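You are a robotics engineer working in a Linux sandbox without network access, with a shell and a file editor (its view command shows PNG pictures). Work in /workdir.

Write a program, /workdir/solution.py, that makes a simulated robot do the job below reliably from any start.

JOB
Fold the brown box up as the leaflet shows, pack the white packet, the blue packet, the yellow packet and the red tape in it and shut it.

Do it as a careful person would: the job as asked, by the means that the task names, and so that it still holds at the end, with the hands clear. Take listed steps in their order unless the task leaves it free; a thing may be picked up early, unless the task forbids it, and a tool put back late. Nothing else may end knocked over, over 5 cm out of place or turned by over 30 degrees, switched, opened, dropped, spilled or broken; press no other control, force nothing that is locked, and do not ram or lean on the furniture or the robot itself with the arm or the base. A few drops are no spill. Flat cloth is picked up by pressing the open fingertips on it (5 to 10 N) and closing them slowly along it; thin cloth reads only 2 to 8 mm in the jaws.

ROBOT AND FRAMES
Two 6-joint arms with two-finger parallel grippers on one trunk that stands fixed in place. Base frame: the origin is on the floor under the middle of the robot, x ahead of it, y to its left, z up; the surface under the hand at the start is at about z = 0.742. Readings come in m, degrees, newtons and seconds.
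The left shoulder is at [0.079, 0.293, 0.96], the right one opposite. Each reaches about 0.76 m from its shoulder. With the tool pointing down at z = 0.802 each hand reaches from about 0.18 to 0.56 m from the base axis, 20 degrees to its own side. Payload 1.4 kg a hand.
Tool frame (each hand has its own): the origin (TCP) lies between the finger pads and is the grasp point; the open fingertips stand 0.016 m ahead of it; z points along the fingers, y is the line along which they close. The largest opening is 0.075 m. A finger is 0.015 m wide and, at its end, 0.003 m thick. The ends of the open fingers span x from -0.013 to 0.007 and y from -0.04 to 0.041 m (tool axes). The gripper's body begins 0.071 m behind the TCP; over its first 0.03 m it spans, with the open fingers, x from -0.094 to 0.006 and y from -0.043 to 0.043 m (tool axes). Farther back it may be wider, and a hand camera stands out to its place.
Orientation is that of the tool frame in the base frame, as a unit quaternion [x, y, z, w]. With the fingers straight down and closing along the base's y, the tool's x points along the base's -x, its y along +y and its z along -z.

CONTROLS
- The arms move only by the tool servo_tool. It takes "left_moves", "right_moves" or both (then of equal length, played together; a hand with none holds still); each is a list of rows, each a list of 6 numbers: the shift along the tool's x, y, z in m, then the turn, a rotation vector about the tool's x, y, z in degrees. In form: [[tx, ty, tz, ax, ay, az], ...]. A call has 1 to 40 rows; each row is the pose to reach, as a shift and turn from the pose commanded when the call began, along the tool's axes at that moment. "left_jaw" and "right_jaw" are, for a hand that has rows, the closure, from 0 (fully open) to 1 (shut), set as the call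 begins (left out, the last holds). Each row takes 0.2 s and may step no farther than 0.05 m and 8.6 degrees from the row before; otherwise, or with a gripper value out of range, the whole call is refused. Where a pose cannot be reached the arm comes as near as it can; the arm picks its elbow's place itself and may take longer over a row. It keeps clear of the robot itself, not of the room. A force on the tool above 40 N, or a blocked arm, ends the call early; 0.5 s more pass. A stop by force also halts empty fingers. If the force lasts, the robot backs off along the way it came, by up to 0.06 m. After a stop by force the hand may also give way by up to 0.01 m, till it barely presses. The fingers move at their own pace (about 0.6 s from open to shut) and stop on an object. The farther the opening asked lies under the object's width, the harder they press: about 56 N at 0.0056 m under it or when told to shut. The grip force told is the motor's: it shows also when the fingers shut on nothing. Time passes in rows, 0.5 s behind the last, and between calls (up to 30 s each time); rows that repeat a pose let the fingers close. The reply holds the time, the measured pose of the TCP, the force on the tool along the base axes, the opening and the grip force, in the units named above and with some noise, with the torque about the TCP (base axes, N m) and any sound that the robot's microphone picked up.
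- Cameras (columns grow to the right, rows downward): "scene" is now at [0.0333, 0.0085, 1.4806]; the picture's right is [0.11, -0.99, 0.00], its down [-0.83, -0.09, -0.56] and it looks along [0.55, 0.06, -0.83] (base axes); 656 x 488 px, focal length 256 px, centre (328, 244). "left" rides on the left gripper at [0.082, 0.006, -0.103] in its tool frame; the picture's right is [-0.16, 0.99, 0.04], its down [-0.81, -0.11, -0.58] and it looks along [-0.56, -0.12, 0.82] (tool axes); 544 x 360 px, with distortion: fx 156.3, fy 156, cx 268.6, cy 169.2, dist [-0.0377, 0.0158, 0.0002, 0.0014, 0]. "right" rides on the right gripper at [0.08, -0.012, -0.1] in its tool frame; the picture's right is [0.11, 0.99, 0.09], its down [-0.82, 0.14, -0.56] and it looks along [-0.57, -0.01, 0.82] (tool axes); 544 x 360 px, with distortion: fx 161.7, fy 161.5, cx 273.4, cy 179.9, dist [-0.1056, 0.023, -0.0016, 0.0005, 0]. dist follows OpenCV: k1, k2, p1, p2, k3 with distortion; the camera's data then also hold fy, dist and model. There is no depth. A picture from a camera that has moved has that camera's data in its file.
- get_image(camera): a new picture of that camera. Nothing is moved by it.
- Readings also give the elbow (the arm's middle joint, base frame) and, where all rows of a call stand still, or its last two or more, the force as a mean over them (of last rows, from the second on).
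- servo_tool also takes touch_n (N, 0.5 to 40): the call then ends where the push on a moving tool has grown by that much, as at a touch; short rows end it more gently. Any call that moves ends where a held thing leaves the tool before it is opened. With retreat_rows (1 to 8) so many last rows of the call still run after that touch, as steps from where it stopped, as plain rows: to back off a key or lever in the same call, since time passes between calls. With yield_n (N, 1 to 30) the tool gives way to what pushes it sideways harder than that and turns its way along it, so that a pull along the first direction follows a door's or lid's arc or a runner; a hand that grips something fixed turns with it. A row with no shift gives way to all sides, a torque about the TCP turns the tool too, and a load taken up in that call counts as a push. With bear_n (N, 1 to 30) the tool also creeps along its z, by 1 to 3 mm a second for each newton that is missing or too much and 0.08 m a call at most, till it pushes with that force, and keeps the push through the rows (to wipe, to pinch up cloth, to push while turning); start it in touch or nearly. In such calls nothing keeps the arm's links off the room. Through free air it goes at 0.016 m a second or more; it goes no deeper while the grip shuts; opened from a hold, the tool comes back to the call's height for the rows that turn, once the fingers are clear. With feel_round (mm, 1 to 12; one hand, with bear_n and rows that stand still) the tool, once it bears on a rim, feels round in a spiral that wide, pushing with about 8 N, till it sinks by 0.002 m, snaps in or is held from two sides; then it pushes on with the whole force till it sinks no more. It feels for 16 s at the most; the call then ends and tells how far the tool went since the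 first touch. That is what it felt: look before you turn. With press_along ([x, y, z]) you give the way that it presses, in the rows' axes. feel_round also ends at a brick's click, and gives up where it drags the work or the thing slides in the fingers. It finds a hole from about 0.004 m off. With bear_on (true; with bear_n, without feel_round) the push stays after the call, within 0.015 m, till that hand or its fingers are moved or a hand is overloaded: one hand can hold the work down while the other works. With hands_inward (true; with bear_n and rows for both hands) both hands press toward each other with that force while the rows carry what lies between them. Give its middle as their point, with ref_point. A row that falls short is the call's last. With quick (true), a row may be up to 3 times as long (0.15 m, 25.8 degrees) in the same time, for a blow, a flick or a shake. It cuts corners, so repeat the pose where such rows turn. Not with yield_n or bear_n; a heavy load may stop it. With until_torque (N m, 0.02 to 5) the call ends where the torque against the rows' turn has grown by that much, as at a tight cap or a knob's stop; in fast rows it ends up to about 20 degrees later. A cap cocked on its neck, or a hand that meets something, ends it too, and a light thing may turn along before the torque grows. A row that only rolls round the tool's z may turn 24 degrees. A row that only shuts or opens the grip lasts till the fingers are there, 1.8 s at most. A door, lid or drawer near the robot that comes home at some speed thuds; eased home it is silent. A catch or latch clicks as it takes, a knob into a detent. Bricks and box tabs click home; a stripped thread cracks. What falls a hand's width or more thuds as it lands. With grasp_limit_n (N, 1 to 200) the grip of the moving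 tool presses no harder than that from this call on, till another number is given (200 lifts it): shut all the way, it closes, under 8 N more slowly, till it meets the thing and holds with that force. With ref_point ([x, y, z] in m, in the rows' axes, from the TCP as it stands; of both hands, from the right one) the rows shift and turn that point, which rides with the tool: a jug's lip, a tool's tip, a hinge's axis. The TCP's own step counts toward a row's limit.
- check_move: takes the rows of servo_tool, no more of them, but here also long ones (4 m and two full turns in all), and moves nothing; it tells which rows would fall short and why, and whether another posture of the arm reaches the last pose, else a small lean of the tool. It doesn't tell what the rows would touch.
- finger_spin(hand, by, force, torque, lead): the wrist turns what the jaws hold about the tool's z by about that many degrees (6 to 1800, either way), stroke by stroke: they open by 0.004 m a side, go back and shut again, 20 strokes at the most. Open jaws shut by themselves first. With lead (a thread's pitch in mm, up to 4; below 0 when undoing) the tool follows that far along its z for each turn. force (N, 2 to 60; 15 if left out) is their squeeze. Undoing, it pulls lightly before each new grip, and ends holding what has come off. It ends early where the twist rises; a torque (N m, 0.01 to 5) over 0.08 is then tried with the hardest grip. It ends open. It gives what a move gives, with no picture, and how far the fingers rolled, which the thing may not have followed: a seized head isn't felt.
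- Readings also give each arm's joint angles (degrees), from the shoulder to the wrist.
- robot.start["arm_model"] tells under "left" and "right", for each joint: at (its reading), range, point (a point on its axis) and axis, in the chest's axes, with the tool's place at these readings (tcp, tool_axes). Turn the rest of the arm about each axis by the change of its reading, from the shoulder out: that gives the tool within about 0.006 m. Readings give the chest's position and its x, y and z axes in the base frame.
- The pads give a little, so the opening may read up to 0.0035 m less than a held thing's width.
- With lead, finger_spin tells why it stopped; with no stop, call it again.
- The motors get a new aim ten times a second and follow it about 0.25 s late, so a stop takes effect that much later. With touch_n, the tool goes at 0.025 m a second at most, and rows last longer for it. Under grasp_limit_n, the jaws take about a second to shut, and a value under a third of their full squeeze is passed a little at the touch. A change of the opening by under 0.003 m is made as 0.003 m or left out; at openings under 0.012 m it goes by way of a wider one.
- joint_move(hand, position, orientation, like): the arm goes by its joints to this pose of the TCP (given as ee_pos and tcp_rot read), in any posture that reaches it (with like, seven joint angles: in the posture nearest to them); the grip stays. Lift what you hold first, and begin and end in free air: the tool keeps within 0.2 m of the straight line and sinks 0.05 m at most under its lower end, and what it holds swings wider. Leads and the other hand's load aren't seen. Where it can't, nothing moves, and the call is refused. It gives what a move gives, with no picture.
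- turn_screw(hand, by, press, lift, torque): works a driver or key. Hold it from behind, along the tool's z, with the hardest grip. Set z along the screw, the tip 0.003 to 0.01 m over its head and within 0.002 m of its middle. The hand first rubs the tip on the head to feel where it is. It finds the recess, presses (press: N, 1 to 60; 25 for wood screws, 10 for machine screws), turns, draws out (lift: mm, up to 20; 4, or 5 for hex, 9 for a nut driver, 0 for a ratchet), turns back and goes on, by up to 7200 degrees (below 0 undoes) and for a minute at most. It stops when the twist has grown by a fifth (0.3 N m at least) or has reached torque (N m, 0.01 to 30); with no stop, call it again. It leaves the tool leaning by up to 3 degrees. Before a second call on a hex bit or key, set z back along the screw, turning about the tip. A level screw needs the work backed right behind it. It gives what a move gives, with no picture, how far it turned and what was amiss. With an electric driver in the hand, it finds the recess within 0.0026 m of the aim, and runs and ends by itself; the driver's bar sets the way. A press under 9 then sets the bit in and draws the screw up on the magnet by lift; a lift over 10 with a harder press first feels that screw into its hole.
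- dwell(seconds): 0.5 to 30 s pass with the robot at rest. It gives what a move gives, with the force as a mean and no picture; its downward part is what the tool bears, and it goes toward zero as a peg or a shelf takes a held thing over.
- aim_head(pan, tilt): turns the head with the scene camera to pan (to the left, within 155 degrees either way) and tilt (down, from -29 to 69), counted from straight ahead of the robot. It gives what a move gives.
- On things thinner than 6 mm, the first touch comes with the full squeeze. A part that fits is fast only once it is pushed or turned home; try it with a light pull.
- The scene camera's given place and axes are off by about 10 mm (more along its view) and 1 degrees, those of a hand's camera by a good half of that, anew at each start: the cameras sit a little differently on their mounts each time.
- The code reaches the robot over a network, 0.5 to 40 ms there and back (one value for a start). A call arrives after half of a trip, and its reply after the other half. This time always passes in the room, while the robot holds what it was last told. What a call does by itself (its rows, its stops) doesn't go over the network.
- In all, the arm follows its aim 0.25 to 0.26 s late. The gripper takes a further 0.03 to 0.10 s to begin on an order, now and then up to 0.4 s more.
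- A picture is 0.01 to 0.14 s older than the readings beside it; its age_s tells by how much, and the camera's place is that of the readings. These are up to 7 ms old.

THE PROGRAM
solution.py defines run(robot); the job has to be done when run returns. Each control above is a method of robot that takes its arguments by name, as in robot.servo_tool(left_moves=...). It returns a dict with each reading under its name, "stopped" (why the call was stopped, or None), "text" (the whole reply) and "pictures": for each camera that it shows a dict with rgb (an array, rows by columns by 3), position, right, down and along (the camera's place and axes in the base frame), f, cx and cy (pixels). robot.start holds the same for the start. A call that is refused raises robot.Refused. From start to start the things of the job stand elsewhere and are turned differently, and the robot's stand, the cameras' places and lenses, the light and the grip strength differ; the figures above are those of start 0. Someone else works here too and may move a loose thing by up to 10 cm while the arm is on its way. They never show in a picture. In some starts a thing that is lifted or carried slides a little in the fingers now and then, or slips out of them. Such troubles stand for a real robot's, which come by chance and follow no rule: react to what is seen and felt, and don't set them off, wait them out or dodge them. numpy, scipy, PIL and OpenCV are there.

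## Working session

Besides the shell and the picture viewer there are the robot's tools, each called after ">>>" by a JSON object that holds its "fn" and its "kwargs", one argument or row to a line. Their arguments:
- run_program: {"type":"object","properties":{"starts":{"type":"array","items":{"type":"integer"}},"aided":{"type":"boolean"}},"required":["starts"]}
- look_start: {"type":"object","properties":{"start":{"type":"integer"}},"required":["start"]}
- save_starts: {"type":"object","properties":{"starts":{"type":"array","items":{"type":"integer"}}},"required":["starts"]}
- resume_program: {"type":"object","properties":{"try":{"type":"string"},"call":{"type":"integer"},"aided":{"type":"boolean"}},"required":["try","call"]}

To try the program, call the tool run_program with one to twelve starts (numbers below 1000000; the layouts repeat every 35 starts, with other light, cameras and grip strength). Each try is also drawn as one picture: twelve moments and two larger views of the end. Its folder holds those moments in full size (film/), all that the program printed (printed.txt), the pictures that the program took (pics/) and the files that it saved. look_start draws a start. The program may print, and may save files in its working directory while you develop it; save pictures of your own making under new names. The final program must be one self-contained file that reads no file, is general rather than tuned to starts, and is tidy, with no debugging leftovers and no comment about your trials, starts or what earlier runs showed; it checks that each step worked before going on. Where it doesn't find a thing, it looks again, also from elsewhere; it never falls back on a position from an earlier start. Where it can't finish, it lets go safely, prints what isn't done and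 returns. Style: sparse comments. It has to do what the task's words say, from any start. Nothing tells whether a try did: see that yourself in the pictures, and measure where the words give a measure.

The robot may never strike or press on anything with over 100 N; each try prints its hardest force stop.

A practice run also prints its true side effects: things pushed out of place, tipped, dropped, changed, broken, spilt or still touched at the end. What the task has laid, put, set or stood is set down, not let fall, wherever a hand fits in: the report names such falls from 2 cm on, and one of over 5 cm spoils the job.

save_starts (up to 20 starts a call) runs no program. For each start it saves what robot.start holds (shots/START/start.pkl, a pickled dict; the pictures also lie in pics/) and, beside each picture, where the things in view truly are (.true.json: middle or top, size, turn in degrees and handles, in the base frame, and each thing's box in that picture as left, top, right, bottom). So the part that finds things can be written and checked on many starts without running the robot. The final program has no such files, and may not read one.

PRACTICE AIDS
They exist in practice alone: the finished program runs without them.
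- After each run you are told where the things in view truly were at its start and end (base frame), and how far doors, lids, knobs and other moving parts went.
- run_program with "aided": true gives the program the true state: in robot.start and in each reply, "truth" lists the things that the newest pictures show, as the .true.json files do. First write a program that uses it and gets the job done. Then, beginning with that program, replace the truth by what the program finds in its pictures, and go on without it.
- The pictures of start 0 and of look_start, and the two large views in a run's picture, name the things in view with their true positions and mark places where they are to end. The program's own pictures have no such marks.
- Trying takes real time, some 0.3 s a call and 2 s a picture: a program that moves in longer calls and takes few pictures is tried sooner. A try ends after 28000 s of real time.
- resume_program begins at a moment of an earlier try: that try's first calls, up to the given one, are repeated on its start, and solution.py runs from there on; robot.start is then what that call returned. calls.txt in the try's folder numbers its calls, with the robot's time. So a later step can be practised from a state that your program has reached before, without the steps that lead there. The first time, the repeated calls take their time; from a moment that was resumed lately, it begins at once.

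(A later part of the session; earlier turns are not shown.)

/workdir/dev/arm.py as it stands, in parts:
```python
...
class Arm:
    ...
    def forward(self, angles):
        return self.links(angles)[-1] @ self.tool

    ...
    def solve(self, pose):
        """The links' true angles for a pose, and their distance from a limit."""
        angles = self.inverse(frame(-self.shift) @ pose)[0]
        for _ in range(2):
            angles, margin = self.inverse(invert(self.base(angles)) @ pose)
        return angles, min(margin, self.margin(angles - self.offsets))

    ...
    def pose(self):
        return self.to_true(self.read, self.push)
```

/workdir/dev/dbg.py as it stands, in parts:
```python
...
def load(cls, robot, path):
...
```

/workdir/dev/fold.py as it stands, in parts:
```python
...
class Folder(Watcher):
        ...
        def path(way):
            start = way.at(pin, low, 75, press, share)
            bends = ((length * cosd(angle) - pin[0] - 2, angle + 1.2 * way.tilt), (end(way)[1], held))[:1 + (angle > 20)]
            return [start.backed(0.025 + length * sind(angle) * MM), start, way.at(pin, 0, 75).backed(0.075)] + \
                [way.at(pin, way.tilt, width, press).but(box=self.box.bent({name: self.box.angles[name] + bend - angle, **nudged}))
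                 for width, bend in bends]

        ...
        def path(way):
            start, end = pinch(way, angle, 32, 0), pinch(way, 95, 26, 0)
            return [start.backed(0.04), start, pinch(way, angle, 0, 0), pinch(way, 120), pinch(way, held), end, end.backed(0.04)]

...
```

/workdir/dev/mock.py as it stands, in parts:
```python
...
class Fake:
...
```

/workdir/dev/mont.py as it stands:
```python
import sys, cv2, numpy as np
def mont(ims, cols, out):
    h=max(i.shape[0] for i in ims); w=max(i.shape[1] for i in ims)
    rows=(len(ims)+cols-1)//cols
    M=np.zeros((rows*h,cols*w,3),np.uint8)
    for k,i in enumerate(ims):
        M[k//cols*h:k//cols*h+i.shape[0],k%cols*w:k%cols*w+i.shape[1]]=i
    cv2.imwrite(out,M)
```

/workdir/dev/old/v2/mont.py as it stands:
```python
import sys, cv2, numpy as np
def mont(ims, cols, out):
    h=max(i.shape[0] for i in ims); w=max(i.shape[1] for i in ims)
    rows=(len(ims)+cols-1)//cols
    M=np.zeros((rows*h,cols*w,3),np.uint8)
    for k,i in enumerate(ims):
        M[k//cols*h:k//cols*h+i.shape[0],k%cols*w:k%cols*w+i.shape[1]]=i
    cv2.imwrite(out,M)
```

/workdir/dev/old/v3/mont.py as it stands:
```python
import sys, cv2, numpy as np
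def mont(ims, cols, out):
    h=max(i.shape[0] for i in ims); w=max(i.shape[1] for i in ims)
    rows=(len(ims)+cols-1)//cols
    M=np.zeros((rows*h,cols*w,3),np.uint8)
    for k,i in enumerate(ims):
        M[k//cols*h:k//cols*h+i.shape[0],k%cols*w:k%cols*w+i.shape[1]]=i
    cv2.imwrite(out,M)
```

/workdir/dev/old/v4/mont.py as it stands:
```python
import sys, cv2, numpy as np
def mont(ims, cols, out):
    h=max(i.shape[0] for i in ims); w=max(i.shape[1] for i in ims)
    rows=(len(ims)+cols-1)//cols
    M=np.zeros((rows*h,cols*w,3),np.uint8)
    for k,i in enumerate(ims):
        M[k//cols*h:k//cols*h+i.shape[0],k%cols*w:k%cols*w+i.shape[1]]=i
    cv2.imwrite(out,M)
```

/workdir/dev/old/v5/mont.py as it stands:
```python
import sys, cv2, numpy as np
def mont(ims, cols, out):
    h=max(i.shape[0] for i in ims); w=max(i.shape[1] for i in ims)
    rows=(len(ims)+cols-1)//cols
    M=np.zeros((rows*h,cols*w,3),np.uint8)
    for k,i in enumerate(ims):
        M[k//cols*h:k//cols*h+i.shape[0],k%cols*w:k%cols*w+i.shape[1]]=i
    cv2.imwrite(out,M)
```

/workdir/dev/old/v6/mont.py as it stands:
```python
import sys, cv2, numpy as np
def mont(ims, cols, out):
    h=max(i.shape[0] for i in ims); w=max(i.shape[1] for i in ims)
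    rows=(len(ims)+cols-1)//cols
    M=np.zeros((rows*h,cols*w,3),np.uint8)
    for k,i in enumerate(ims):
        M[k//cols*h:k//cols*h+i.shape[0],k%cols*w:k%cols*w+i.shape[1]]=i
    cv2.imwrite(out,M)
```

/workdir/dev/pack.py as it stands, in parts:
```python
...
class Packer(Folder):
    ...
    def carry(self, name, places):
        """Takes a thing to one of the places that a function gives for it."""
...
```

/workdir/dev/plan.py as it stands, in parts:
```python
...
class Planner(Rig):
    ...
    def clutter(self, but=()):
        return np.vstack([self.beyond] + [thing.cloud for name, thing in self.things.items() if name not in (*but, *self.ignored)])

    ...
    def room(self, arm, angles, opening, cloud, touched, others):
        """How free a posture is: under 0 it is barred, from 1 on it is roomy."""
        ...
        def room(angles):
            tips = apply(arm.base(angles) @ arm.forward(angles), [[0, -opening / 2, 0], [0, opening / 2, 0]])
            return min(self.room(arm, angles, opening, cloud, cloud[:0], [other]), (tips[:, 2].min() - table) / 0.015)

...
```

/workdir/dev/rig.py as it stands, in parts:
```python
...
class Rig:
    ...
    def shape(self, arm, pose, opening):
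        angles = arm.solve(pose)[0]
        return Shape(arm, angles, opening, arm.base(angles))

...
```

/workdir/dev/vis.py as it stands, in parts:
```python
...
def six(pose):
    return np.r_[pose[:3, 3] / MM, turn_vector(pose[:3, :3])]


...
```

```bash
cd /workdir/dev; cat vis.py
```

```text
from carton import *

# ---------------------------------------------------------------- pictures


class View:
    """A picture with its camera."""

    def __init__(self, picture):
        self.rgb = np.asarray(picture["rgb"], np.float32)
        self.focal = np.array([picture["f"], picture.get("fy", picture["f"])])
        self.centre = np.array([picture["cx"], picture["cy"]]) - 0.5
        self.dist = np.array(picture.get("dist", np.zeros(5)), float)
        u, _, v = np.linalg.svd(np.stack([picture["right"], picture["down"], picture["along"]], 1))
        self.given = self.pose = frame(picture["position"], u @ v)
        self.arm = self.angles = None
        self.hidden = np.zeros(self.rgb.shape[:2], np.uint8)

    @property
    def camera(self):
        return self.arm.name if self.arm else "scene"

    @property
    def shrink(self):
        return 2 if self.arm else 1

    def placed(self, head, play=0):
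        """The camera's true pose."""
        arm = self.arm
        if arm is None:
            return self.given @ head
        return arm.base(self.angles) @ arm.forward(self.angles + arm.offsets + play) @ arm.bracket @ arm.mount

    def hide(self, body, margin=5):
        """Masks a convex body, given in the camera's frame."""
        ahead = body[np.hypot(body[:, 0], body[:, 1]) < 3 * body[:, 2]]
        if len(ahead) > 2:
            hull = cv2.convexHull(self.pixels(ahead).astype(np.int32))
            cv2.fillConvexPoly(self.hidden, hull, 1)
            cv2.polylines(self.hidden, [hull], True, 1, margin * (3 if self.arm else 1))

    def pixels(self, local):
        depth = np.maximum(local[..., 2], 1e-3)
        if not self.dist.any():
            return np.float32(self.centre) + np.float32(self.focal) * local[..., :2] / depth[..., None]
        x, y = local[..., 0] / depth, local[..., 1] / depth
        k1, k2, p1, p2, k3 = self.dist
        r = np.minimum(x * x + y * y, 9)
        scale = 1 + r * (k1 + r * (k2 + r * k3))
        return self.centre + self.focal * np.stack([x * scale + 2 * p1 * x * y + p2 * (r + 2 * x * x),
                                                    y * scale + 2 * p2 * x * y + p1 * (r + 2 * y * y)], -1)

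    def project(self, points):
        return self.pixels(apply(invert(self.pose), points))

    def shows(self, local, border=4):
        pixels = self.pixels(local)
        framed = np.all((pixels > border) & (pixels < np.array(self.rgb.shape[1::-1]) - border), -1)
        return framed & (local[..., 2] > 0.02) & (np.hypot(local[..., 0], local[..., 1]) < 2 * local[..., 2])


def sample(image, pixels):
    pixels = np.asarray(pixels, np.float32)
    if pixels.ndim == 2:
        return sample(image, pixels[None])[0]
    return cv2.remap(image, pixels[..., 0], pixels[..., 1], cv2.INTER_LINEAR, borderMode=cv2.BORDER_REPLICATE)


OUTLINE = mirrored([
    [32, -205], [34, -208], [66, -208], [68, -205], [86.3, -205], [88.7, -154.5], [130, -154.5], [141, -133],
    [141, -93], [142.5, -93], [142.5, 93], [141, 93], [141, 131], [130, 151], [88, 152], [100, 157], [112, 168],
    [122, 182], [131, 200], [131, 307], [88, 323], [83.5, 330], [71, 373]])
LEAFLET = mirrored([[210, 0], [210, 307]])
STAND = frame(axes=turn(-90 * UP) @ turn(59.7 * EX))
TABLE = np.array([[0, -408], [545, -408], [545, 408], [0, 408]], float)


def seek(view, feature, outline, pose, spans, inset=np.eye(4)):
    """The pose within spans (mm, mm, degrees) at which a feature best falls off across an outline, and how well it does."""
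    points, ways = rim(outline, 14)
    feature = np.where(view.hidden, np.nan, cv2.GaussianBlur(feature, (0, 0), 0.7)).astype(np.float32)

    def scan(pose, spans, step):
        margin = np.cross(UP, ways) * max(step, 4)
        pairs = apply(inset, np.vstack([points + margin, points - margin]) * MM)
        shifts = corners(*(np.arange(-span, span + 1, step) for span in spans[:2]), [0]) * MM
        seen, found = invert(view.pose) @ pose, []
        for yaw in np.arange(-spans[2], spans[2] + 0.01, step / 3):
            spin = about(pairs.mean(0), UP, yaw)
            local = np.float32(shifts @ seen[:3, :3].T)[:, None] + np.float32(apply(seen @ spin, pairs))
            scores = np.nan_to_num(np.tanh(np.subtract(*np.hsplit(sample(feature, view.pixels(local)), 2)))).mean(1)
            found.append((pose @ frame(shifts[scores.argmax()]) @ spin, scores.max()))
        return sorted(found, key=lambda entry: -entry[1])

    closer = [scan(rough, (20, 20, 4), 4)[0] for rough, _ in scan(pose, spans, min(9, spans[0] / 10))[:10]]
    return scan(max(closer, key=lambda entry: entry[1])[0], (6, 6, 1.5), 1.5)[0]


def trace_blank(view, box, reaches):
    """Fits the flat blank's outline. Gives its pose in the camera's frame with the covariance, or None."""
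    pose = invert(view.pose) @ box
    inner = apply(pose, [[x, y, 0] for x in np.linspace(-0.06, 0.06, 9) for y in np.linspace(-0.15, 0.3, 30)])
    if view.shows(inner).sum() < 20:
        return None
    colours = sample(view.rgb, view.pixels(inner[view.shows(inner)]))
    card = np.median(colours[colours.sum(1) >= 0.6 * np.percentile(colours.sum(1), 85)], 0)
    warmth = (view.rgb[..., 0] - view.rgb[..., 2]) / max(card[0] - card[2], 20)
    points, ways = rim(OUTLINE)
    points = (points + 1.5 * UP) * MM
    for reach in reaches:
        local = apply(pose, points)
        pixels = view.pixels(local)
        along = unit(view.pixels(apply(pose, points + ways * MM)) - pixels)
        normals = along[:, ::-1] * [-1, 1]
        steps = np.arange(-reach - 2, reach + 2.1, 0.5)
        lines = pixels[:, None] + steps[:, None] * normals[:, None]
        profile = sum(sample(warmth, lines + k * along[:, None]) for k in (-1, 0, 1)) / 3
        fall = -2 * ndimage.gaussian_filter1d(profile, 1.5, axis=1, order=1)
        peak, row = fall[:, 4:-4].argmax(1) + 4, np.arange(len(points))
        before, top, after = fall[row, peak - 1], fall[row, peak], fall[row, peak + 1]
        shift = steps[peak] + 0.25 * np.clip((before - after) / (before - 2 * top + after - 1e-9), -2, 2)
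        found = pixels + shift[:, None] * normals
        good = view.shows(local) & (top > 0.1) & (top >= before) & (top >= after) & (sample(view.hidden, found) == 0)
        if good.sum() < 60:
            return None
        trace = points[good], found[good], normals[good]
        fit = least_squares(lambda x: np.r_[misfit(view, nudge(x) @ pose, trace), x[:3] * reach * 0.03],
                            np.zeros(6), loss="cauchy", f_scale=max(reach / 6, 0.4))
        pose = nudge(fit.x) @ pose
    close = np.abs(misfit(view, pose, trace)) < 0.7
    if close.sum() < max(60, 0.6 * (view.shows(local) & (sample(view.hidden, pixels) == 0)).sum()):
        return None
    slopes = np.stack([misfit(view, nudge(0.1 * e) @ pose, trace) - misfit(view, pose, trace) for e in np.eye(6)], 1)
    return pose, np.linalg.inv(100 * slopes[close].T @ slopes[close])


def misfit(view, pose, trace):
    points, found, normals = trace
    return ((view.pixels(apply(pose, points)) - found) * normals).sum(1)


def six(pose):
    return np.r_[pose[:3, 3] / MM, turn_vector(pose[:3, :3])]


PLAY = np.array([0.12, 0.06, 0.06, 0.15, 0.15, 0.2])


def calibrate(arms, box, traced):
    """Fits the arms' errors, the cameras' mounts and the blank's pose to the traced views."""
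    arm_spread = [0.6, 0.6, 0.5, 3, 2, 4, 3, 4, 9, 0.4, 0.3, 0.3, 20, 20, 10, 0.3, 0.6, 0.05]
    spread = np.array(2 * arm_spread + [8, 8, 18, 1, 1, 1] + [40, 40, 15, 5])

    weights = []
    for view, (_, doubt) in traced:
        still = view.placed(np.eye(4))
        moves = np.array([six(invert(view.placed(np.eye(4), play)) @ still) for play in np.diag(PLAY)])
        weights.append(np.linalg.cholesky(np.linalg.inv(doubt + moves.T @ moves)).T)

    def misses(x):
        x = x * spread
        for arm, part in zip(arms, (x[:18], x[18:36])):
            foot = frame(arm.points[0] - 0.03 * UP)
            arm.offsets, arm.mount, arm.shift = part[:6], nudge(part[6:12]), part[12:15] * MM
            arm.foot = foot @ frame(axes=turn(part[15:] - 0.65 * EY)) @ invert(foot)
        head, place = nudge(x[36:42]), box @ nudge([*x[42:45], 0, 0, x[45]])
        return head, place, np.array([weight @ six(invert(view.placed(head)) @ place @ invert(seen))
                                      for weight, (view, (seen, _)) in zip(weights, traced)])

    def residuals(x):
        seen, homes = misses(x)[2].ravel(), [frame([0.35, arm.points[0][1], 0.85], DOWN) for arm in arms]
        return np.concatenate([seen, x] + [(arm.to_true(home) - home)[:3, 3] / 0.006 for arm, home in zip(arms, homes)])

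    x = least_squares(residuals, np.zeros(len(spread)), loss="soft_l1", f_scale=3).x
    return misses(x)
```

```bash
cd /workdir/dev; rm -f ../view/a.png; python3 -c "
from mont import *
d='../runs/103_start218/pics/'
mont([cv2.imread(d+n+'.png') for n in ('000_scene','007_scene','000_left','000_right')],2,'../view/a.png')"; cat ../runs/103_start218/pics/000_scene.json | head -50
```

```text
{"position": [0.0294, 0.0055, 1.4779], "right": [0.072, -0.9974, 0.0], "down": [-0.8546, -0.0617, -0.5156], "along": [0.5143, 0.0371, -0.8568], "f": 288.4, "cx": 328.0, "cy": 244.0, "age_s": 0.03}
```

View /workdir/view/a.png

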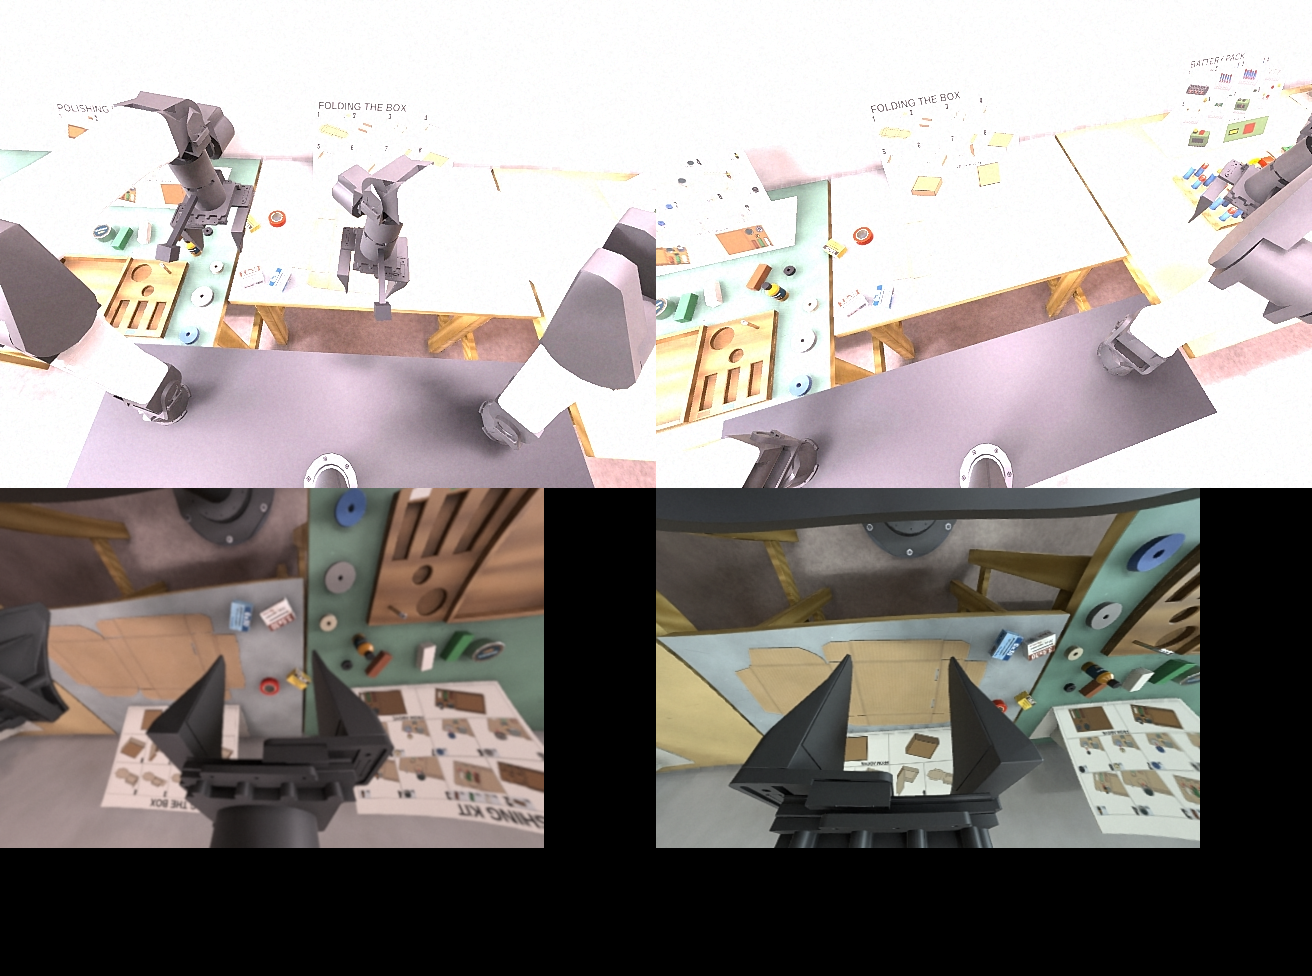

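>>> {"fn": "save_starts", "kwargs": {
  "starts": [253,288,323,358,393,428,300,301,302,303,304,305,306,307,308,309,310,311,312,313]
}}

```text
shots/253: start.pkl, pics/000_scene.true.json, pics/000_right.true.json, pics/000_left.true.json
shots/288: start.pkl, pics/000_scene.true.json, pics/000_right.true.json, pics/000_left.true.json
shots/323: start.pkl, pics/000_scene.true.json, pics/000_right.true.json, pics/000_left.true.json
shots/358: start.pkl, pics/000_scene.true.json, pics/000_right.true.json, pics/000_left.true.json
shots/393: start.pkl, pics/000_scene.true.json, pics/000_right.true.json, pics/000_left.true.json
shots/428: start.pkl, pics/000_scene.true.json, pics/000_right.true.json, pics/000_left.true.json
shots/300: start.pkl, pics/000_scene.true.json, pics/000_right.true.json, pics/000_left.true.json
shots/301: start.pkl, pics/000_scene.true.json, pics/000_right.true.json, pics/000_left.true.json
shots/302: start.pkl, pics/000_scene.true.json, pics/000_right.true.json, pics/000_left.true.json
shots/303: start.pkl, pics/000_scene.true.json, pics/000_right.true.json, pics/000_left.true.json
shots/304: start.pkl, pics/000_scene.true.json, pics/000_right.true.json, pics/000_left.true.json
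shots/305: start.pkl, pics/000_scene.true.json, pics/000_right.true.json, pics/000_left.true.json
shots/306: start.pkl, pics/000_scene.true.json, pics/000_right.true.json, pics/000_left.true.json
shots/307: start.pkl, pics/000_scene.true.json, pics/000_right.true.json, pics/000_left.true.json
shots/308: start.pkl, pics/000_scene.true.json, pics/000_right.true.json, pics/000_left.true.json
shots/309: start.pkl, pics/000_scene.true.json, pics/000_right.true.json, pics/000_left.true.json
shots/310: start.pkl, pics/000_scene.true.json, pics/000_right.true.json, pics/000_left.true.json
shots/311: start.pkl, pics/000_scene.true.json, pics/000_right.true.json, pics/000_left.true.json
shots/312: start.pkl, pics/000_scene.true.json, pics/000_right.true.json, pics/000_left.true.json
shots/313: start.pkl, pics/000_scene.true.json, pics/000_right.true.json, pics/000_left.true.json
```

```bash
cd /workdir/dev; cat pack.py
```

```text
from fold import *

# ---------------------------------------------------------------- moving things

HANDY = np.array([0.42, -0.02])  # where both arms get at the box best


class Packer(Folder):
    def free(self, thing):
        """The room around a thing on the table."""
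        others = np.vstack([self.clutter({thing.name}), self.box.cloud(), self.leaflet])
        return min(cdist(thing.cloud[::3, :2], others[:, :2]).min(), self.on_table(thing.cloud))

    def slots(self, thing):
        """Places for a thing in the free quarters of the box, with their costs."""
        others, places = self.clutter({thing.name}), []
        for corner, spin in product(corners(*INSIDE.T, [0])[:, :2], range(0, 360, 30 if thing.round else 90)):
            half = np.sign(corner) * np.roll(thing.size[:2], spin // 90) / 2
            inner, outer = INSIDE.mean(0) + half + 3 * np.sign(corner), corner - half
            for shares in product((0.6, 0), repeat=2):
                pose = self.box.pose @ frame(np.r_[inner + shares * (outer - inner), CARD / 2] * MM, turn(spin * UP))
                if cdist(thing.moved(pose @ invert(thing.pose)).cloud, others).min() > 0.005:
                    places.append((-0.3 * sum(shares), pose))
        return places

    def spots(self, thing, swept=()):
        """Free places for a thing on the table, with their costs."""
        arm = min(self.arms, key=lambda arm: np.linalg.norm(arm.points[0] - self.box.pose[:3, 3]) - 0.06 * (arm is self.left))
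        disc, places = Thing(thing.name, np.eye(4), (72, 72, 20)), []
        for place in corners(np.arange(0.05, 0.5, 0.025), np.arange(0.36, -0.37, -0.025), [0]):
            pose = self.table @ frame(place)
            if all(cdist([pose[:2, 3]], points[:, :2]).min() > 0.055 for points in swept) and self.free(disc.moved(pose)) > 0.01:
                cost = max(np.linalg.norm((pose[:3, 3] - arm.points[0])[:2]), 0.42) - place[1] / 2
                places.append((10 * cost, pose))
        places = sorted(places, key=lambda entry: entry[0])[:16]
        return [(cost, pose @ frame(axes=turn(spin * UP))) for cost, pose in places for spin in range(0, 360, 30)]

    def carries(self, thing, places):
        """Ways to take a thing by two of its sides and set it down at one of the places."""
        def take(grip):
            stance = grip.at(thing.pose[:3, 3] + 0.004 * UP, opening=min(grip.width + grip.play, 0.075))
            stance = stance.shifted(grip.axes[:, 2] * [1, 1, 0] * grip.ahead)
            return [stance.shifted(0.045 * UP), stance, stance.but(opening=grip.width).shifted(lift)]

        def put(way):
            end = grip.path[1].but(pose=way.motion @ grip.path[1].pose, opening=grip.width + 0.007)
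            over = [grip.path[2].but(pose=blend(grip.path[2].pose, end.shifted(lift).pose, share)) for share in (0, 0.25, 0.5, 0.75, 1)]
            return [*over, end.shifted(lift / 2), end]

        lift, grips, tried = (self.box.pose[2, 3] + 0.068 - thing.pose[2, 3]) * UP, [], []
        for arm, spin, lean, play in product(self.arms, range(0, 360, 30 if thing.round else 90), (0, 14, 24, 34, 44), (0.024, 0.011)):
            width = thing.size[1 - spin // 90 % 2] * MM
            grips.append(Poke(arm=arm, axes=thing.pose[:3, :3] @ turn(spin * UP) @ turn(-lean * EY) @ DOWN, width=width, play=play, lean=lean,
                              dbg=(spin, lean),  #D
                              ahead=0.005 if lean < 40 else -0.012, cost=lean / 60 + 10 * width - 50 * play))
        for grip in self.ranked(grips, take, {thing.name, "floor"}):
            tried.append((grip.arm, grip.lean))
            if tried.count(tried[-1]) <= 4:
                ways = [Poke(arm=grip.arm, grip=grip, motion=pose @ invert(thing.pose), cost=cost) for cost, pose in places]
                yield from self.ranked(ways, put, {thing.name, "floor"})

    def carry(self, name, places):
        """Takes a thing to one of the places that a function gives for it."""
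        way = first(self.carries(self.things[name], places(self.things[name])), "the " + name)
        yield way, way.grip

        def holding():
            return abs(arm.opening - way.grip.width) < 0.006

        def set_down(stance):
            self.move({arm: stance.shifted(-0.002 * UP).pose}, speed=0.05, wait=1); self.say('set', arm)
            self.go(arm, stance, grasp_limit_n=200, wait=2)
            self.go(arm, stance.shifted(0.066 * UP), speed=0.06)

        arm, before = way.arm, self.things[name].pose
        self.park(self.other(arm))
        self.travel(arm, way.grip.path[0])
        if name not in self.watch(still=True) or np.any(np.greater(gap(before, self.things[name].pose), (0.008, 10))):
            return
        motion = self.things[name].pose @ invert(before)
        above, start, raised = (stance.but(pose=motion @ stance.pose) for stance in way.grip.path)
        self.go(arm, above, start.shifted(0.024 * UP))
        self.settle(arm, arm.goal)
        self.go(arm, start.but(pose=frame(-0.024 * UP) @ arm.goal), speed=0.04, wait=1); self.say('down', arm)
        if arm.pose[2, 3] > start.pose[2, 3] + 0.008:
            raise Setback(f"the fingers came down on the {name}")
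        self.go(arm, start, jaws={arm: 0}, grasp_limit_n=10, wait=6); self.say('grip', arm)
        self.unsettled.add(name)
        for leg in ([raised], way.path[1:-2], way.path[-2:-1]):
            if not holding() or self.move({arm: [stance.pose for stance in leg]}, speed=0.06, wait=1)["stopped"]:
                if holding():
                    self.move({arm: [frame((raised.pose - arm.pose)[2, 3] * UP) @ arm.pose, raised.pose]}, speed=0.06)
                if holding():
                    set_down(start)
                raise Setback(f"the {name} is not carried off")
            self.say('leg', arm)  #D
        set_down(way.path[-1])
        self.unsettled.remove(name)
        self.things[name] = self.things[name].moved(way.motion @ invert(motion))
        self.watch()

    def slide(self, name):
        """Draws a thing that is too far off to be gripped nearer with a fingertip."""
        def path(way):
            stance = way.at(way.place, 0 if thing.round else 4)
            end = stance.but(pose=frame(way.shift) @ stance.pose, push=stance.push[:3] - 0.5 * stance.push[2] * unit(way.shift))
            return [stance.shifted(0.03 * UP), stance, end, end.shifted(0.03 * UP)]

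        thing, ways = self.things[name], []
        for arm, swerve, length in product(self.arms, (0, -25, 25, -50, 50), (0.09, 0.05)):
            shift = turn(swerve * UP) @ unit((arm.points[0] - thing.pose[:3, 3]) * [1, 1, 0]) * length
            if min(self.free(thing.moved(frame(shift * share))) for share in (0.25, 0.5, 0.75, 1)) > min(self.free(thing) - 0.002, 0.008):
                place = thing.pose[:3, 3] + (thing.size[2] - 8 * thing.round) * MM * UP + 0.004 * unit(shift)
                for way in self.pokes(place, (35, 45, 55, 62, 68), (0, -90, 90), arms=[arm]):
                    way.shift, way.cost = shift, way.cost + abs(swerve) / 60 - 10 * length
                    ways.append(way)
        way = first(self.ranked(ways, path, {name}), "the " + name)
        yield way

        self.park(self.other(way.arm))
        self.land(way.arm, *way.path[:2]); self.say('on', way.arm)
        self.go(way.arm, way.path[2], speed=0.03); self.say('slid', way.arm)
        self.leave(way.arm, way.path[3])
        self.things[name] = thing.moved(frame(way.shift))
        self.watch()

    def awkwardness(self, pose):
        return np.linalg.norm(pose[:2, 3] - HANDY) + 0.002 * gap(pose, frame(axes=turn(180 * UP)))[1]

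    def blocking(self, swept):
        """The things that the box would come too near to on its way."""
        middles = np.array([thing.pose[:2, 3] for thing in self.things.values()]).reshape(-1, 2)
        now, least = (cdist(middles, points[:, :2]).min(1) for points in (swept[0], np.vstack(swept)))
        return [name for name, near in zip(self.things, least < np.minimum(now - 0.003, 0.05)) if near and not self.packed(self.things[name])]

    def courses(self):
        """Courses on which the box could slide elsewhere, handiest end first, each with what it sweeps."""
        start, found = self.box.pose, []
        shape = apply(invert(start), self.box.cloud()[::3])
        front = apply(invert(self.table), self.leaflet)[:, 0].min()
        for x, y, yaw in product(np.arange(0.1, 0.25, 0.02), np.arange(-0.04, 0.29, 0.03), range(-24, 33, 8)):
            end = self.table @ frame([x, y, CARD / 2 * MM], turn((180 + yaw) * UP))
            local = apply(invert(self.table) @ end, shape)
            if local[:, 0].max() > front - 0.012 or local[:, 1].max() > TABLE[2, 1] * MM or np.all(np.less(gap(start, end), (0.012, 5))):
                continue
            course = [blend(start, end, share) for share in np.linspace(0, 1, 4)]
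            swept = [apply(pose, shape) for pose in course]
            found.append((self.awkwardness(end) + gap(start, end)[0] / 4 + 0.08 * len(self.blocking(swept)), course, swept))
        return [entry[1:] for entry in sorted(found, key=lambda entry: entry[0])]

    def drag(self, course):
        """Slides the box by one of its raised sides."""
        def path(way):
            grip = way.around(self.box.bent({way.name: way.tilt}), way.name, 30)
            moved = [grip.but(pose=pose @ invert(course[0]) @ grip.pose, box=Carton(pose, grip.box.angles)) for pose in course]
            start, end = grip.but(opening=0.04), moved[-1].but(opening=0.04)
            return [start.backed(0.05), start, *moved, end, end.backed(0.05)]

        ways = [Straddle(**vars(way), name=name) for name in SIDES if self.box.angles[name] > 45
                for way in self.straddles(name, (0, -40, 40), (0, -15, 15, -30, 30), np.minimum(self.box.angles[name] + np.array([15, 5]), 90))]
        way = first(self.ranked(ways, path, SIDES), "the box's sides")
        yield way

        self.park(self.other(way.arm))
        self.travel(way.arm, way.path[0])
        self.go(way.arm, way.path[1])
        self.go(way.arm, way.path[2], wait=3); self.say('pinched', way.arm)
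        self.go(way.arm, *way.path[3:-2], speed=0.05); self.say('dragged', way.arm)
        self.place(Carton(course[-1], self.box.angles))
        self.go(way.arm, way.path[-2], wait=2)
        self.go(way.arm, way.path[-1])
        self.watch()
```

```bash
cd /workdir; python3 -c "
import cv2,glob,json,numpy as np
o=[]
for d in glob.glob('shots/*'):
    r=[d[6:]]
    for c in ('scene','left','right'):
        im=cv2.imread(d+'/pics/000_%s.png'%c); r+=[int(np.median(im)),round(float((im.min(2)>245).mean()),2)]
    r.append(json.load(open(d+'/pics/000_scene.json'))['f']); o.append(r)
for r in sorted(o,key=lambda r:-r[2])[:10]: print(r)
print(len(o))
for k in (4,6):
  for r in sorted(o,key=lambda r:-r[k])[:3]: print(k,r)
"
```

```text
['323', 150, 0.05, 120, 0.0, 136, 0.0, 277.8]
['307', 146, 0.04, 110, 0.0, 109, 0.0, 298.2]
['35', 121, 0.02, 87, 0.0, 107, 0.0, 280.2]
['305', 128, 0.02, 138, 0.04, 137, 0.0, 294.1]
['310', 154, 0.02, 124, 0.0, 135, 0.0, 254.3]
['7', 117, 0.02, 118, 0.0, 97, 0.0, 324.8]
['16', 105, 0.02, 104, 0.0, 128, 0.0, 255.7]
['28', 128, 0.02, 138, 0.0, 133, 0.0, 318.4]
['34', 138, 0.02, 100, 0.0, 114, 0.0, 267.4]
['3', 116, 0.01, 109, 0.0, 105, 0.0, 297.4]
60
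4 ['305', 128, 0.02, 138, 0.04, 137, 0.0, 294.1]
4 ['3', 116, 0.01, 109, 0.0, 105, 0.0, 297.4]
4 ['308', 103, 0.0, 92, 0.0, 84, 0.0, 287.9]
6 ['393', 124, 0.01, 125, 0.0, 124, 0.02, 290.3]
6 ['33', 102, 0.0, 103, 0.0, 136, 0.01, 250.1]
6 ['51', 90, 0.0, 101, 0.0, 120, 0.01, 312.3]
```

```bash
cd /workdir/dev; cat mock.py; cat t1.py; grep -n "lacks" -B6 ../runs/103_start227/log.txt | head -40 | cut -c1-200; cat mall.sh
```

```text
from dbg import *
import sys, kin, traceback
class Fake:
    calls=0; Refused=KeyError
    def __init__(s,st): s.start=st
    def dwell(s,**k): pass
class Mock(Dev):
    def say(s,*a): pass
    def send(s,rows,jaws=None,**o):
        for a,r in rows.items():
            a.aim=r[-1]; q,g=a.motors(a.goal,a.push); a.read=a.forward(q+g*SAG/(SAG+SOFTNESS))
            if jaws and a in jaws: a.opening=jaws[a] or {10:s.width,25:.003,38:.003}.get(o.get('grasp_limit_n'),0)
        return dict(stopped=None)
    def planned(s,m,a,w):
        Dev.planned(s,m,a,w)
        if m.__name__==s.stop: raise Failed('stop')
        if m.__name__=='carry': s.width=w[1].width
    def jump(s,a,p): a.goal=a.aim=p; a.read=a.forward(a.motors(p)[0])
    def watch(s,angles=(),still=False,fixed=()):
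        s.box=s.box.bent({**dict(angles),**dict(fixed)}); return set(SIZES)
    def prepare(s): pass
    def census(s): s.park(*s.arms)
    def dwell(s,t): pass
def setup(n):
    R=np.random.default_rng(n); noisy=n>34; n%=35
    L=pickle.load(open('/workdir/dev/layouts.pkl','rb'))[n]
    m=Mock(Fake(pickle.load(open(f'/workdir/shots/{n}/start.pkl','rb')))); m.width=0
    m.box=Carton(L['b']@frame([0,0,.0015])); F={1:(355,29),3:(355,24),16:(358,-212),21:(353,-22),31:(333,-44)}.get(n,(355,0)); F=frame(np.r_[F,0]*MM); m.furnish(L['t'],L['t']@F)
    m.things={k:Thing(k,frame([*t['centre'][:2],L['z']],turn(UP*t['yaw']))) for k,t in L['T'].items() if k in SIZES}
    if noisy:
        W=frame(R.uniform(-1,1,3)*[.005,.005,.004],turn(UP*R.normal()))
        m.box=Carton(W@m.box.pose); m.things={k:t.moved(W) for k,t in m.things.items()}
        m.furnish(W@m.table@frame(R.normal(size=3)*[.004,.004,0]),W@m.table@F@frame([R.normal()*.003,0,0]))
        for a in m.arms: a.offsets=R.normal(size=6)*[.4,.7,.7,1.2,1.2,3.5]; a.shift=R.normal(size=3)*[.008,.004,.003]
    for a in m.arms: m.jump(a,m.parked(a))
    return m
if __name__=='__main__':
  for n in map(int,sys.argv[1:]):
    os.makedirs(f'/tmp/mock/{n}',exist_ok=True); os.chdir(f'/tmp/mock/{n}'); open('log.txt','w'); t0=time.time()
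    m=setup(n); res='ok'; m.stop=os.environ.get('STOP')
    m.work()
    if hasattr(m,'fault'): res=f'FAILED {m.fault} {WHYS}'
    T=open('log.txt').read()
    print(n,'%.0fs'%(time.time()-t0),'drags',T.count('0 drag'),'carries',T.count('0 carry'),'slides',T.count('0 slide'),'lacks',T.count('lacks'),res,flush=True)
from mock import *
for p in sys.argv[2:]:
    s=load(Mock,None,p); s.robot=Fake(None); s.whim=0
    print(p,describe(next(s.stroke(sys.argv[1],165))),WHYS); WHYS.clear()
160-  541 pinch: r 2,340,16 e2,-2,-2 F-0,-0,0 o2.2 | flap=57
161-  543 drawn: r 2,202,219 e2,-0,-2 F-0,-0,-3 o2.2 | box414,-56/177 flap=58 lid=11
162-  548 under: r 40,318,21 e-0,1,-1 F-0,1,1 | flap=55 lid=-3
163-  550 held: r 41,70,110 e1,6,-3 F0,2,1 | RBe=90 lid=25
164-  555 see2 0.74 bw=40 lid=10 flap=52
165-557 carry white packet slots r()0.3 r(0,24,24)0.3
166:  travel lacks -2.1 4 right [6.8 2.4]
167-  SETBACK the right arm has no free way
168-  558 see1 0.78
169-  559 see1 0.78
170-  562 see2 0.73
171-564 carry white packet slots r()0.3 r(0,24,24)0.3
172:  travel lacks -2.4 4 right [6.8 2.4]
173-  SETBACK the right arm has no free way
174-  565 see1 0.78
175-  566 see1 0.78
176-  568 see2 0.74
177-570 carry white packet slots r()0.3 r(0,24,24)0.3
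178:  travel lacks -2.4 4 right [6.8 2.4]
179-  SETBACK the right arm has no free way
180-  571 see1 0.78
181-  572 see1 0.77
182-  574 see2 0.74
183-576 carry white packet slots r()0.3 r(0,24,24)0.3
184:  travel lacks -2.4 4 right [6.8 2.4]
185-  SETBACK the right arm has no free way
186-  577 see1 0.77
187-  578 see1 0.78
188-  580 see2 0.75
189-582 carry white packet slots r()0.3 r(0,24,24)0.3
190:  travel lacks -2.4 4 right [6.8 2.4]
191-  SETBACK the right arm has no free way
192-  583 see1 0.77
193-  584 see1 0.78
194-  586 see2 0.74
195-588 carry white packet slots r()0.3 r(0,24,24)0.3
196:  travel lacks -2.4 4 right [6.8 2.4]
197-  SETBACK the right arm has no free way
198-  589 see1 0.79
199-  590 see1 0.78
cd /workdir/dev; export OMP_NUM_THREADS=1; (echo ${@:-$(seq 0 34)} | xargs -n1 -P2 timeout 300 python3 mock.py > /tmp/m0.txt 2>&1); sort -n /tmp/m0.txt | cut -c1-200
```

```bash
cd /workdir/dev; cat arm.py
```

```text
from kin import *

# ---------------------------------------------------------------- arms

JOINTS = [0, 1, 3, 4, 5, 6]
SQUARE = np.array([0.0, 0.0, 90.0, 90.0, 90.0, 0.0])
STRAIGHTEST = 32.0
DOWN = np.diag([-1.0, 1.0, -1.0])
TIP = frame([0, 0, 0.016])
SAG = np.array([0, 0.07, 0.02, 0.5, 0.5, 0.5])  # degrees per N m
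SOFTNESS = np.degrees(1 / np.array([80.0, 80, 80, 10, 10, 10]))
FRICTION = np.array([0.17, 0.38, 0.26, 0.2, 0.2, 0.2])  # degrees of lag


class Arm:
    """One arm with its calibration. Its poses are those of the point between the fingertips."""

    def __init__(self, name, model, chest):
        self.name = name
        self.range = np.array(model["range"])[JOINTS]
        self.range[2, 0] = STRAIGHTEST
        self.points, self.axes = [], []
        pose = frame(chest)
        for j, angle in zip(JOINTS, SQUARE):
            point, axis = np.array(model["point"][j]), unit(model["axis"][j])
            self.points.append(apply(pose, point))
            self.axes.append(np.round(pose[:3, :3] @ axis))
            pose = pose @ about(point, axis, angle - model["at"][j])
        tool_axes = np.round(pose[:3, :3] @ np.array(model["tool_axes"]).T)
        self.tool = frame(apply(pose, model["tcp"]), tool_axes) @ TIP
        self.wrist = np.array([*self.points[3][:2], self.points[4][2]])
        self.offsets, self.foot, self.mount = np.zeros(6), np.eye(4), np.eye(4)
        self.shift = np.zeros(3)
        self.aim = self.read = self.goal = None
        self.push, self.lead = np.zeros(6), np.zeros(6)
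        self.opening, self.force = 0.075, np.zeros(3)

    def links(self, angles):
        poses, pose = [], np.eye(4)
        for point, axis, angle in zip(self.points, self.axes, angles - SQUARE):
            pose = pose @ about(point, axis, angle)
            poses.append(pose)
        return poses

    def forward(self, angles):
        return self.links(angles)[-1] @ self.tool

    def inverse(self, pose):
        """Joint angles for a pose, and their least distance from a limit."""
        foot, shoulder, elbow, fore = self.points[:4]
        motion = pose @ invert(self.tool)
        wrist = apply(motion, self.wrist) - foot
        heading = np.arctan2(wrist[1], wrist[0])
        m = turn(-np.degrees(heading) * UP) @ motion[:3, :3]
        pitch, roll = np.arctan2(m[0, 2], m[2, 2]), np.arctan2(m[1, 0], m[1, 1])
        lean = -np.arcsin(np.clip(m[1, 2], -1, 1))
        drop = fore[2] - self.wrist[2]
        out = np.hypot(*wrist[:2]) + drop * np.sin(pitch) - (shoulder - foot)[0]
        high = wrist[2] + drop * np.cos(pitch) - (shoulder - foot)[2]
        upper, lower = np.linalg.norm(elbow - shoulder), np.linalg.norm(fore - elbow)
        cosine = (out ** 2 + high ** 2 - upper ** 2 - lower ** 2) / (2 * upper * lower)
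        bend = np.arccos(np.clip(cosine, -1, 1))
        first = np.arctan2(out, high) - np.arctan2(lower * np.sin(bend), upper + lower * np.cos(bend))
        second = bend + np.arctan2((fore - elbow)[2], (fore - elbow)[0])
        angles = np.degrees([heading * self.axes[0][2], first, second, np.pi + pitch - first - second,
                             np.pi / 2 + lean * self.axes[4][0], roll * self.axes[5][2]])
        return angles, self.margin(angles) - 200 * max(cosine - 1, 0)

    def margin(self, angles):
        return min(np.min(angles - self.range[:, 0]), np.min(self.range[:, 1] - angles))

    def sag(self, angles):
        links, p = self.links(angles), self.points
        middles = [p[0], (p[1] + p[2]) / 2, (p[2] + p[3]) / 2, p[3] + [0.02, 0, -0.05], self.wrist,
                   self.wrist + [-0.01, 0, -0.08]]
        weights = 9.8 * np.array([0, 1.4, 1.0, 0.45, 0.35, 0.6])
        places = np.array([apply(link, middle) for link, middle in zip(links, middles)])
        torques = np.zeros(6)
        for j, link in enumerate(links):
            lever, axis = weights[j:] @ (places[j:] - apply(link, p[j])), link[:3, :3] @ self.axes[j]
            torques[j] = lever[0] * axis[1] - lever[1] * axis[0]
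        return SAG * torques

    def base(self, angles):
        """The readings' error as a whole. Its shift dwindles as the arm gets straight."""
        outward = abs(self.shift @ turn(angles[0] * self.axes[0])[:, 0]) / MM
        return frame(self.shift * min(1, 0.415 * max(angles[2] - 14, 1) / max(outward, 0.1))) @ self.foot

    def to_true(self, read, push=np.zeros(6)):
        angles = self.inverse(read)[0]
        give = SAG * self.torques(angles, push) if np.any(push) else 0
        return self.base(angles) @ self.forward(angles + self.offsets + self.sag(angles) - give)

    def solve(self, pose):
        """The links' true angles for a pose, and their distance from a limit."""
        angles = self.inverse(frame(-self.shift) @ pose)[0]
        for _ in range(2):
            angles, margin = self.inverse(invert(self.base(angles)) @ pose)
        return angles, min(margin, self.margin(angles - self.offsets))

    def torques(self, angles, push):
        links = self.links(angles)
        tip = (links[-1] @ self.tool)[:3, 3]
        return np.array([(np.cross(tip - apply(link, point), push[:3]) + push[3:]) @ link[:3, :3] @ axis
                         for link, point, axis in zip(links, self.points, self.axes)])

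    def motors(self, pose, push=np.zeros(6)):
        """The motors' angles for a pose, and what must be added to them to push with a force."""
        angles = self.solve(pose)[0]
        give = self.torques(angles, push) * (SOFTNESS + SAG) if np.any(push) else 0
        return angles - self.offsets - self.sag(angles), give

    def lack(self):
        """The push that the fingertips lack to be at their goal."""
        angles = self.solve(self.goal)[0]
        levers = np.array([self.torques(angles, way) for way in np.eye(6)[:3]])
        return np.r_[np.linalg.solve(levers * np.radians(SOFTNESS) @ levers.T, (self.goal - self.pose)[:3, 3]), 0, 0, 0]

    @property
    def pose(self):
        return self.to_true(self.read, self.push)
```

```bash
cd /workdir/dev; cat > t9.py <<'E'
from mock import *
s=load(Mock,None,'103_start227/557'); s.robot=Fake(None)
w,g=next(s.carry('white packet',s.slots))
a=w.arm; print(a.range.T, a.solve(a.goal)[0], a.solve(g.path[0].pose)[0], g.path[0].pose[:3,3]*1000, six(s.table),six(s.box.pose), s.box.angles, s.box.cloud()[:,2].max(), s.leaflet.min(0),s.leaflet.max(0))
print({n:six(t.pose) for n,t in s.things.items()})
start,end=a.solve(a.goal)[0], a.solve(g.path[0].pose)[0]
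cloud=np.vstack([s.clutter(),s.box.cloud()]); other=s.shape(s.left,s.left.goal,0.075)
for P in ([15, 95, 65, 90], [-10, 105, 50, 90], [-20, 85, 50, 90],[0,80,50,90],[10,70,65,90]):
    o=[]
    for j in np.linspace(start[0],end[0],14):
        q=np.r_[j,P,0]; o.append('%.1f%s'%(s.room(a,q,.075,cloud,cloud[:0],[other]),s.why[0]))
    print(P,*o,a.forward(np.r_[0,P,0])[:3,3]*1000)
t=time.time()
for k in range(100): s.room(a,q,.075,cloud,cloud[:0],[other])
print(time.time()-t,len(cloud))
E
OMP_NUM_THREADS=1 python3 t9.py
```

```text
[[-148.  -88.   32.  -88.    2. -118.]
 [ 173.  118.  175.   88.  178.  118.]] [-56.1   0.6  95.   77.8  90.4  -1.2] [23.8 67.6 40.8 48.3 88.4 -2.7] [586.9 -69.2 792. ] [ 298.3 -313.8  739.9    0.     0.    -3. ] [412.3 -56.4 741.4   0.    0.  177.1] {'floor': 0.0, 'front wall': 90, 'wall top': 90, 'inner wall': 90, 'back wall': np.float64(40.199982272598206), 'lid': np.float64(10.159075641479852), 'flap': np.float64(51.907083576254536), 'right side': 90, 'right front ear': 90, 'right back ear': np.float64(87.83350400561525), 'right wing': np.float64(95.76518038354111), 'left side': 90, 'left front ear': np.float64(90.0), 'left back ear': np.float64(83.93341557560271), 'left wing': np.float64(100.12850562538813)} 0.9568182204651599 [ 0.6 -0.6  0.7] [ 0.8 -0.1  1. ]
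{'white packet': array([585. , -70.2, 739.9,   0. ,   0. ,  27. ]), 'blue packet': array([619.8,  28.9, 739.9,   0. ,   0. , 175.6]), 'yellow packet': array([ 586.4, -143.8,  739.9,   -0. ,   -0. , -154.4]), 'red tape': array([666. , -25.5, 739.9,   0. ,   0. ,  -3. ])}
[15, 95, 65, 90] 7.7p 7.5p 7.4p 7.4p 7.4p 7.5p 6.2t 3.0t -0.7t 2.9t 0.5t 0.4t 3.7t 5.2t [ 377.5 -300.1  928.4]
[-10, 105, 50, 90] 7.4p 7.2p 7.1p 7.1p 7.1p 7.1p 7.2p 6.2t 6.1t 5.8t 5.9t 5.9t 7.1p 6.7p [ 394.3 -300.1 1023.2]
[-20, 85, 50, 90] 11.3t 11.3t 11.3t 11.3t 11.3t 11.3t 11.3t 11.3t 11.3t 11.3t 11.3t 11.3t 11.3t 11.3t [ 400.  -300.1 1217.7]
[0, 80, 50, 90] 11.3t 11.3t 11.3t 11.3t 11.3t 11.3t 11.3t 11.3t 11.3t 11.3t 11.3t 11.3t 11.3t 11.3t [ 478.8 -300.1 1127.1]
[10, 70, 65, 90] 11.3t 11.3t 11.3t 11.3t 11.3t 11.3t 11.3t 11.3t 11.3t 11.3t 11.3t 11.3t 11.3t 11.3t [ 467.6 -300.1 1086.4]
0.09633517265319824 2460
```

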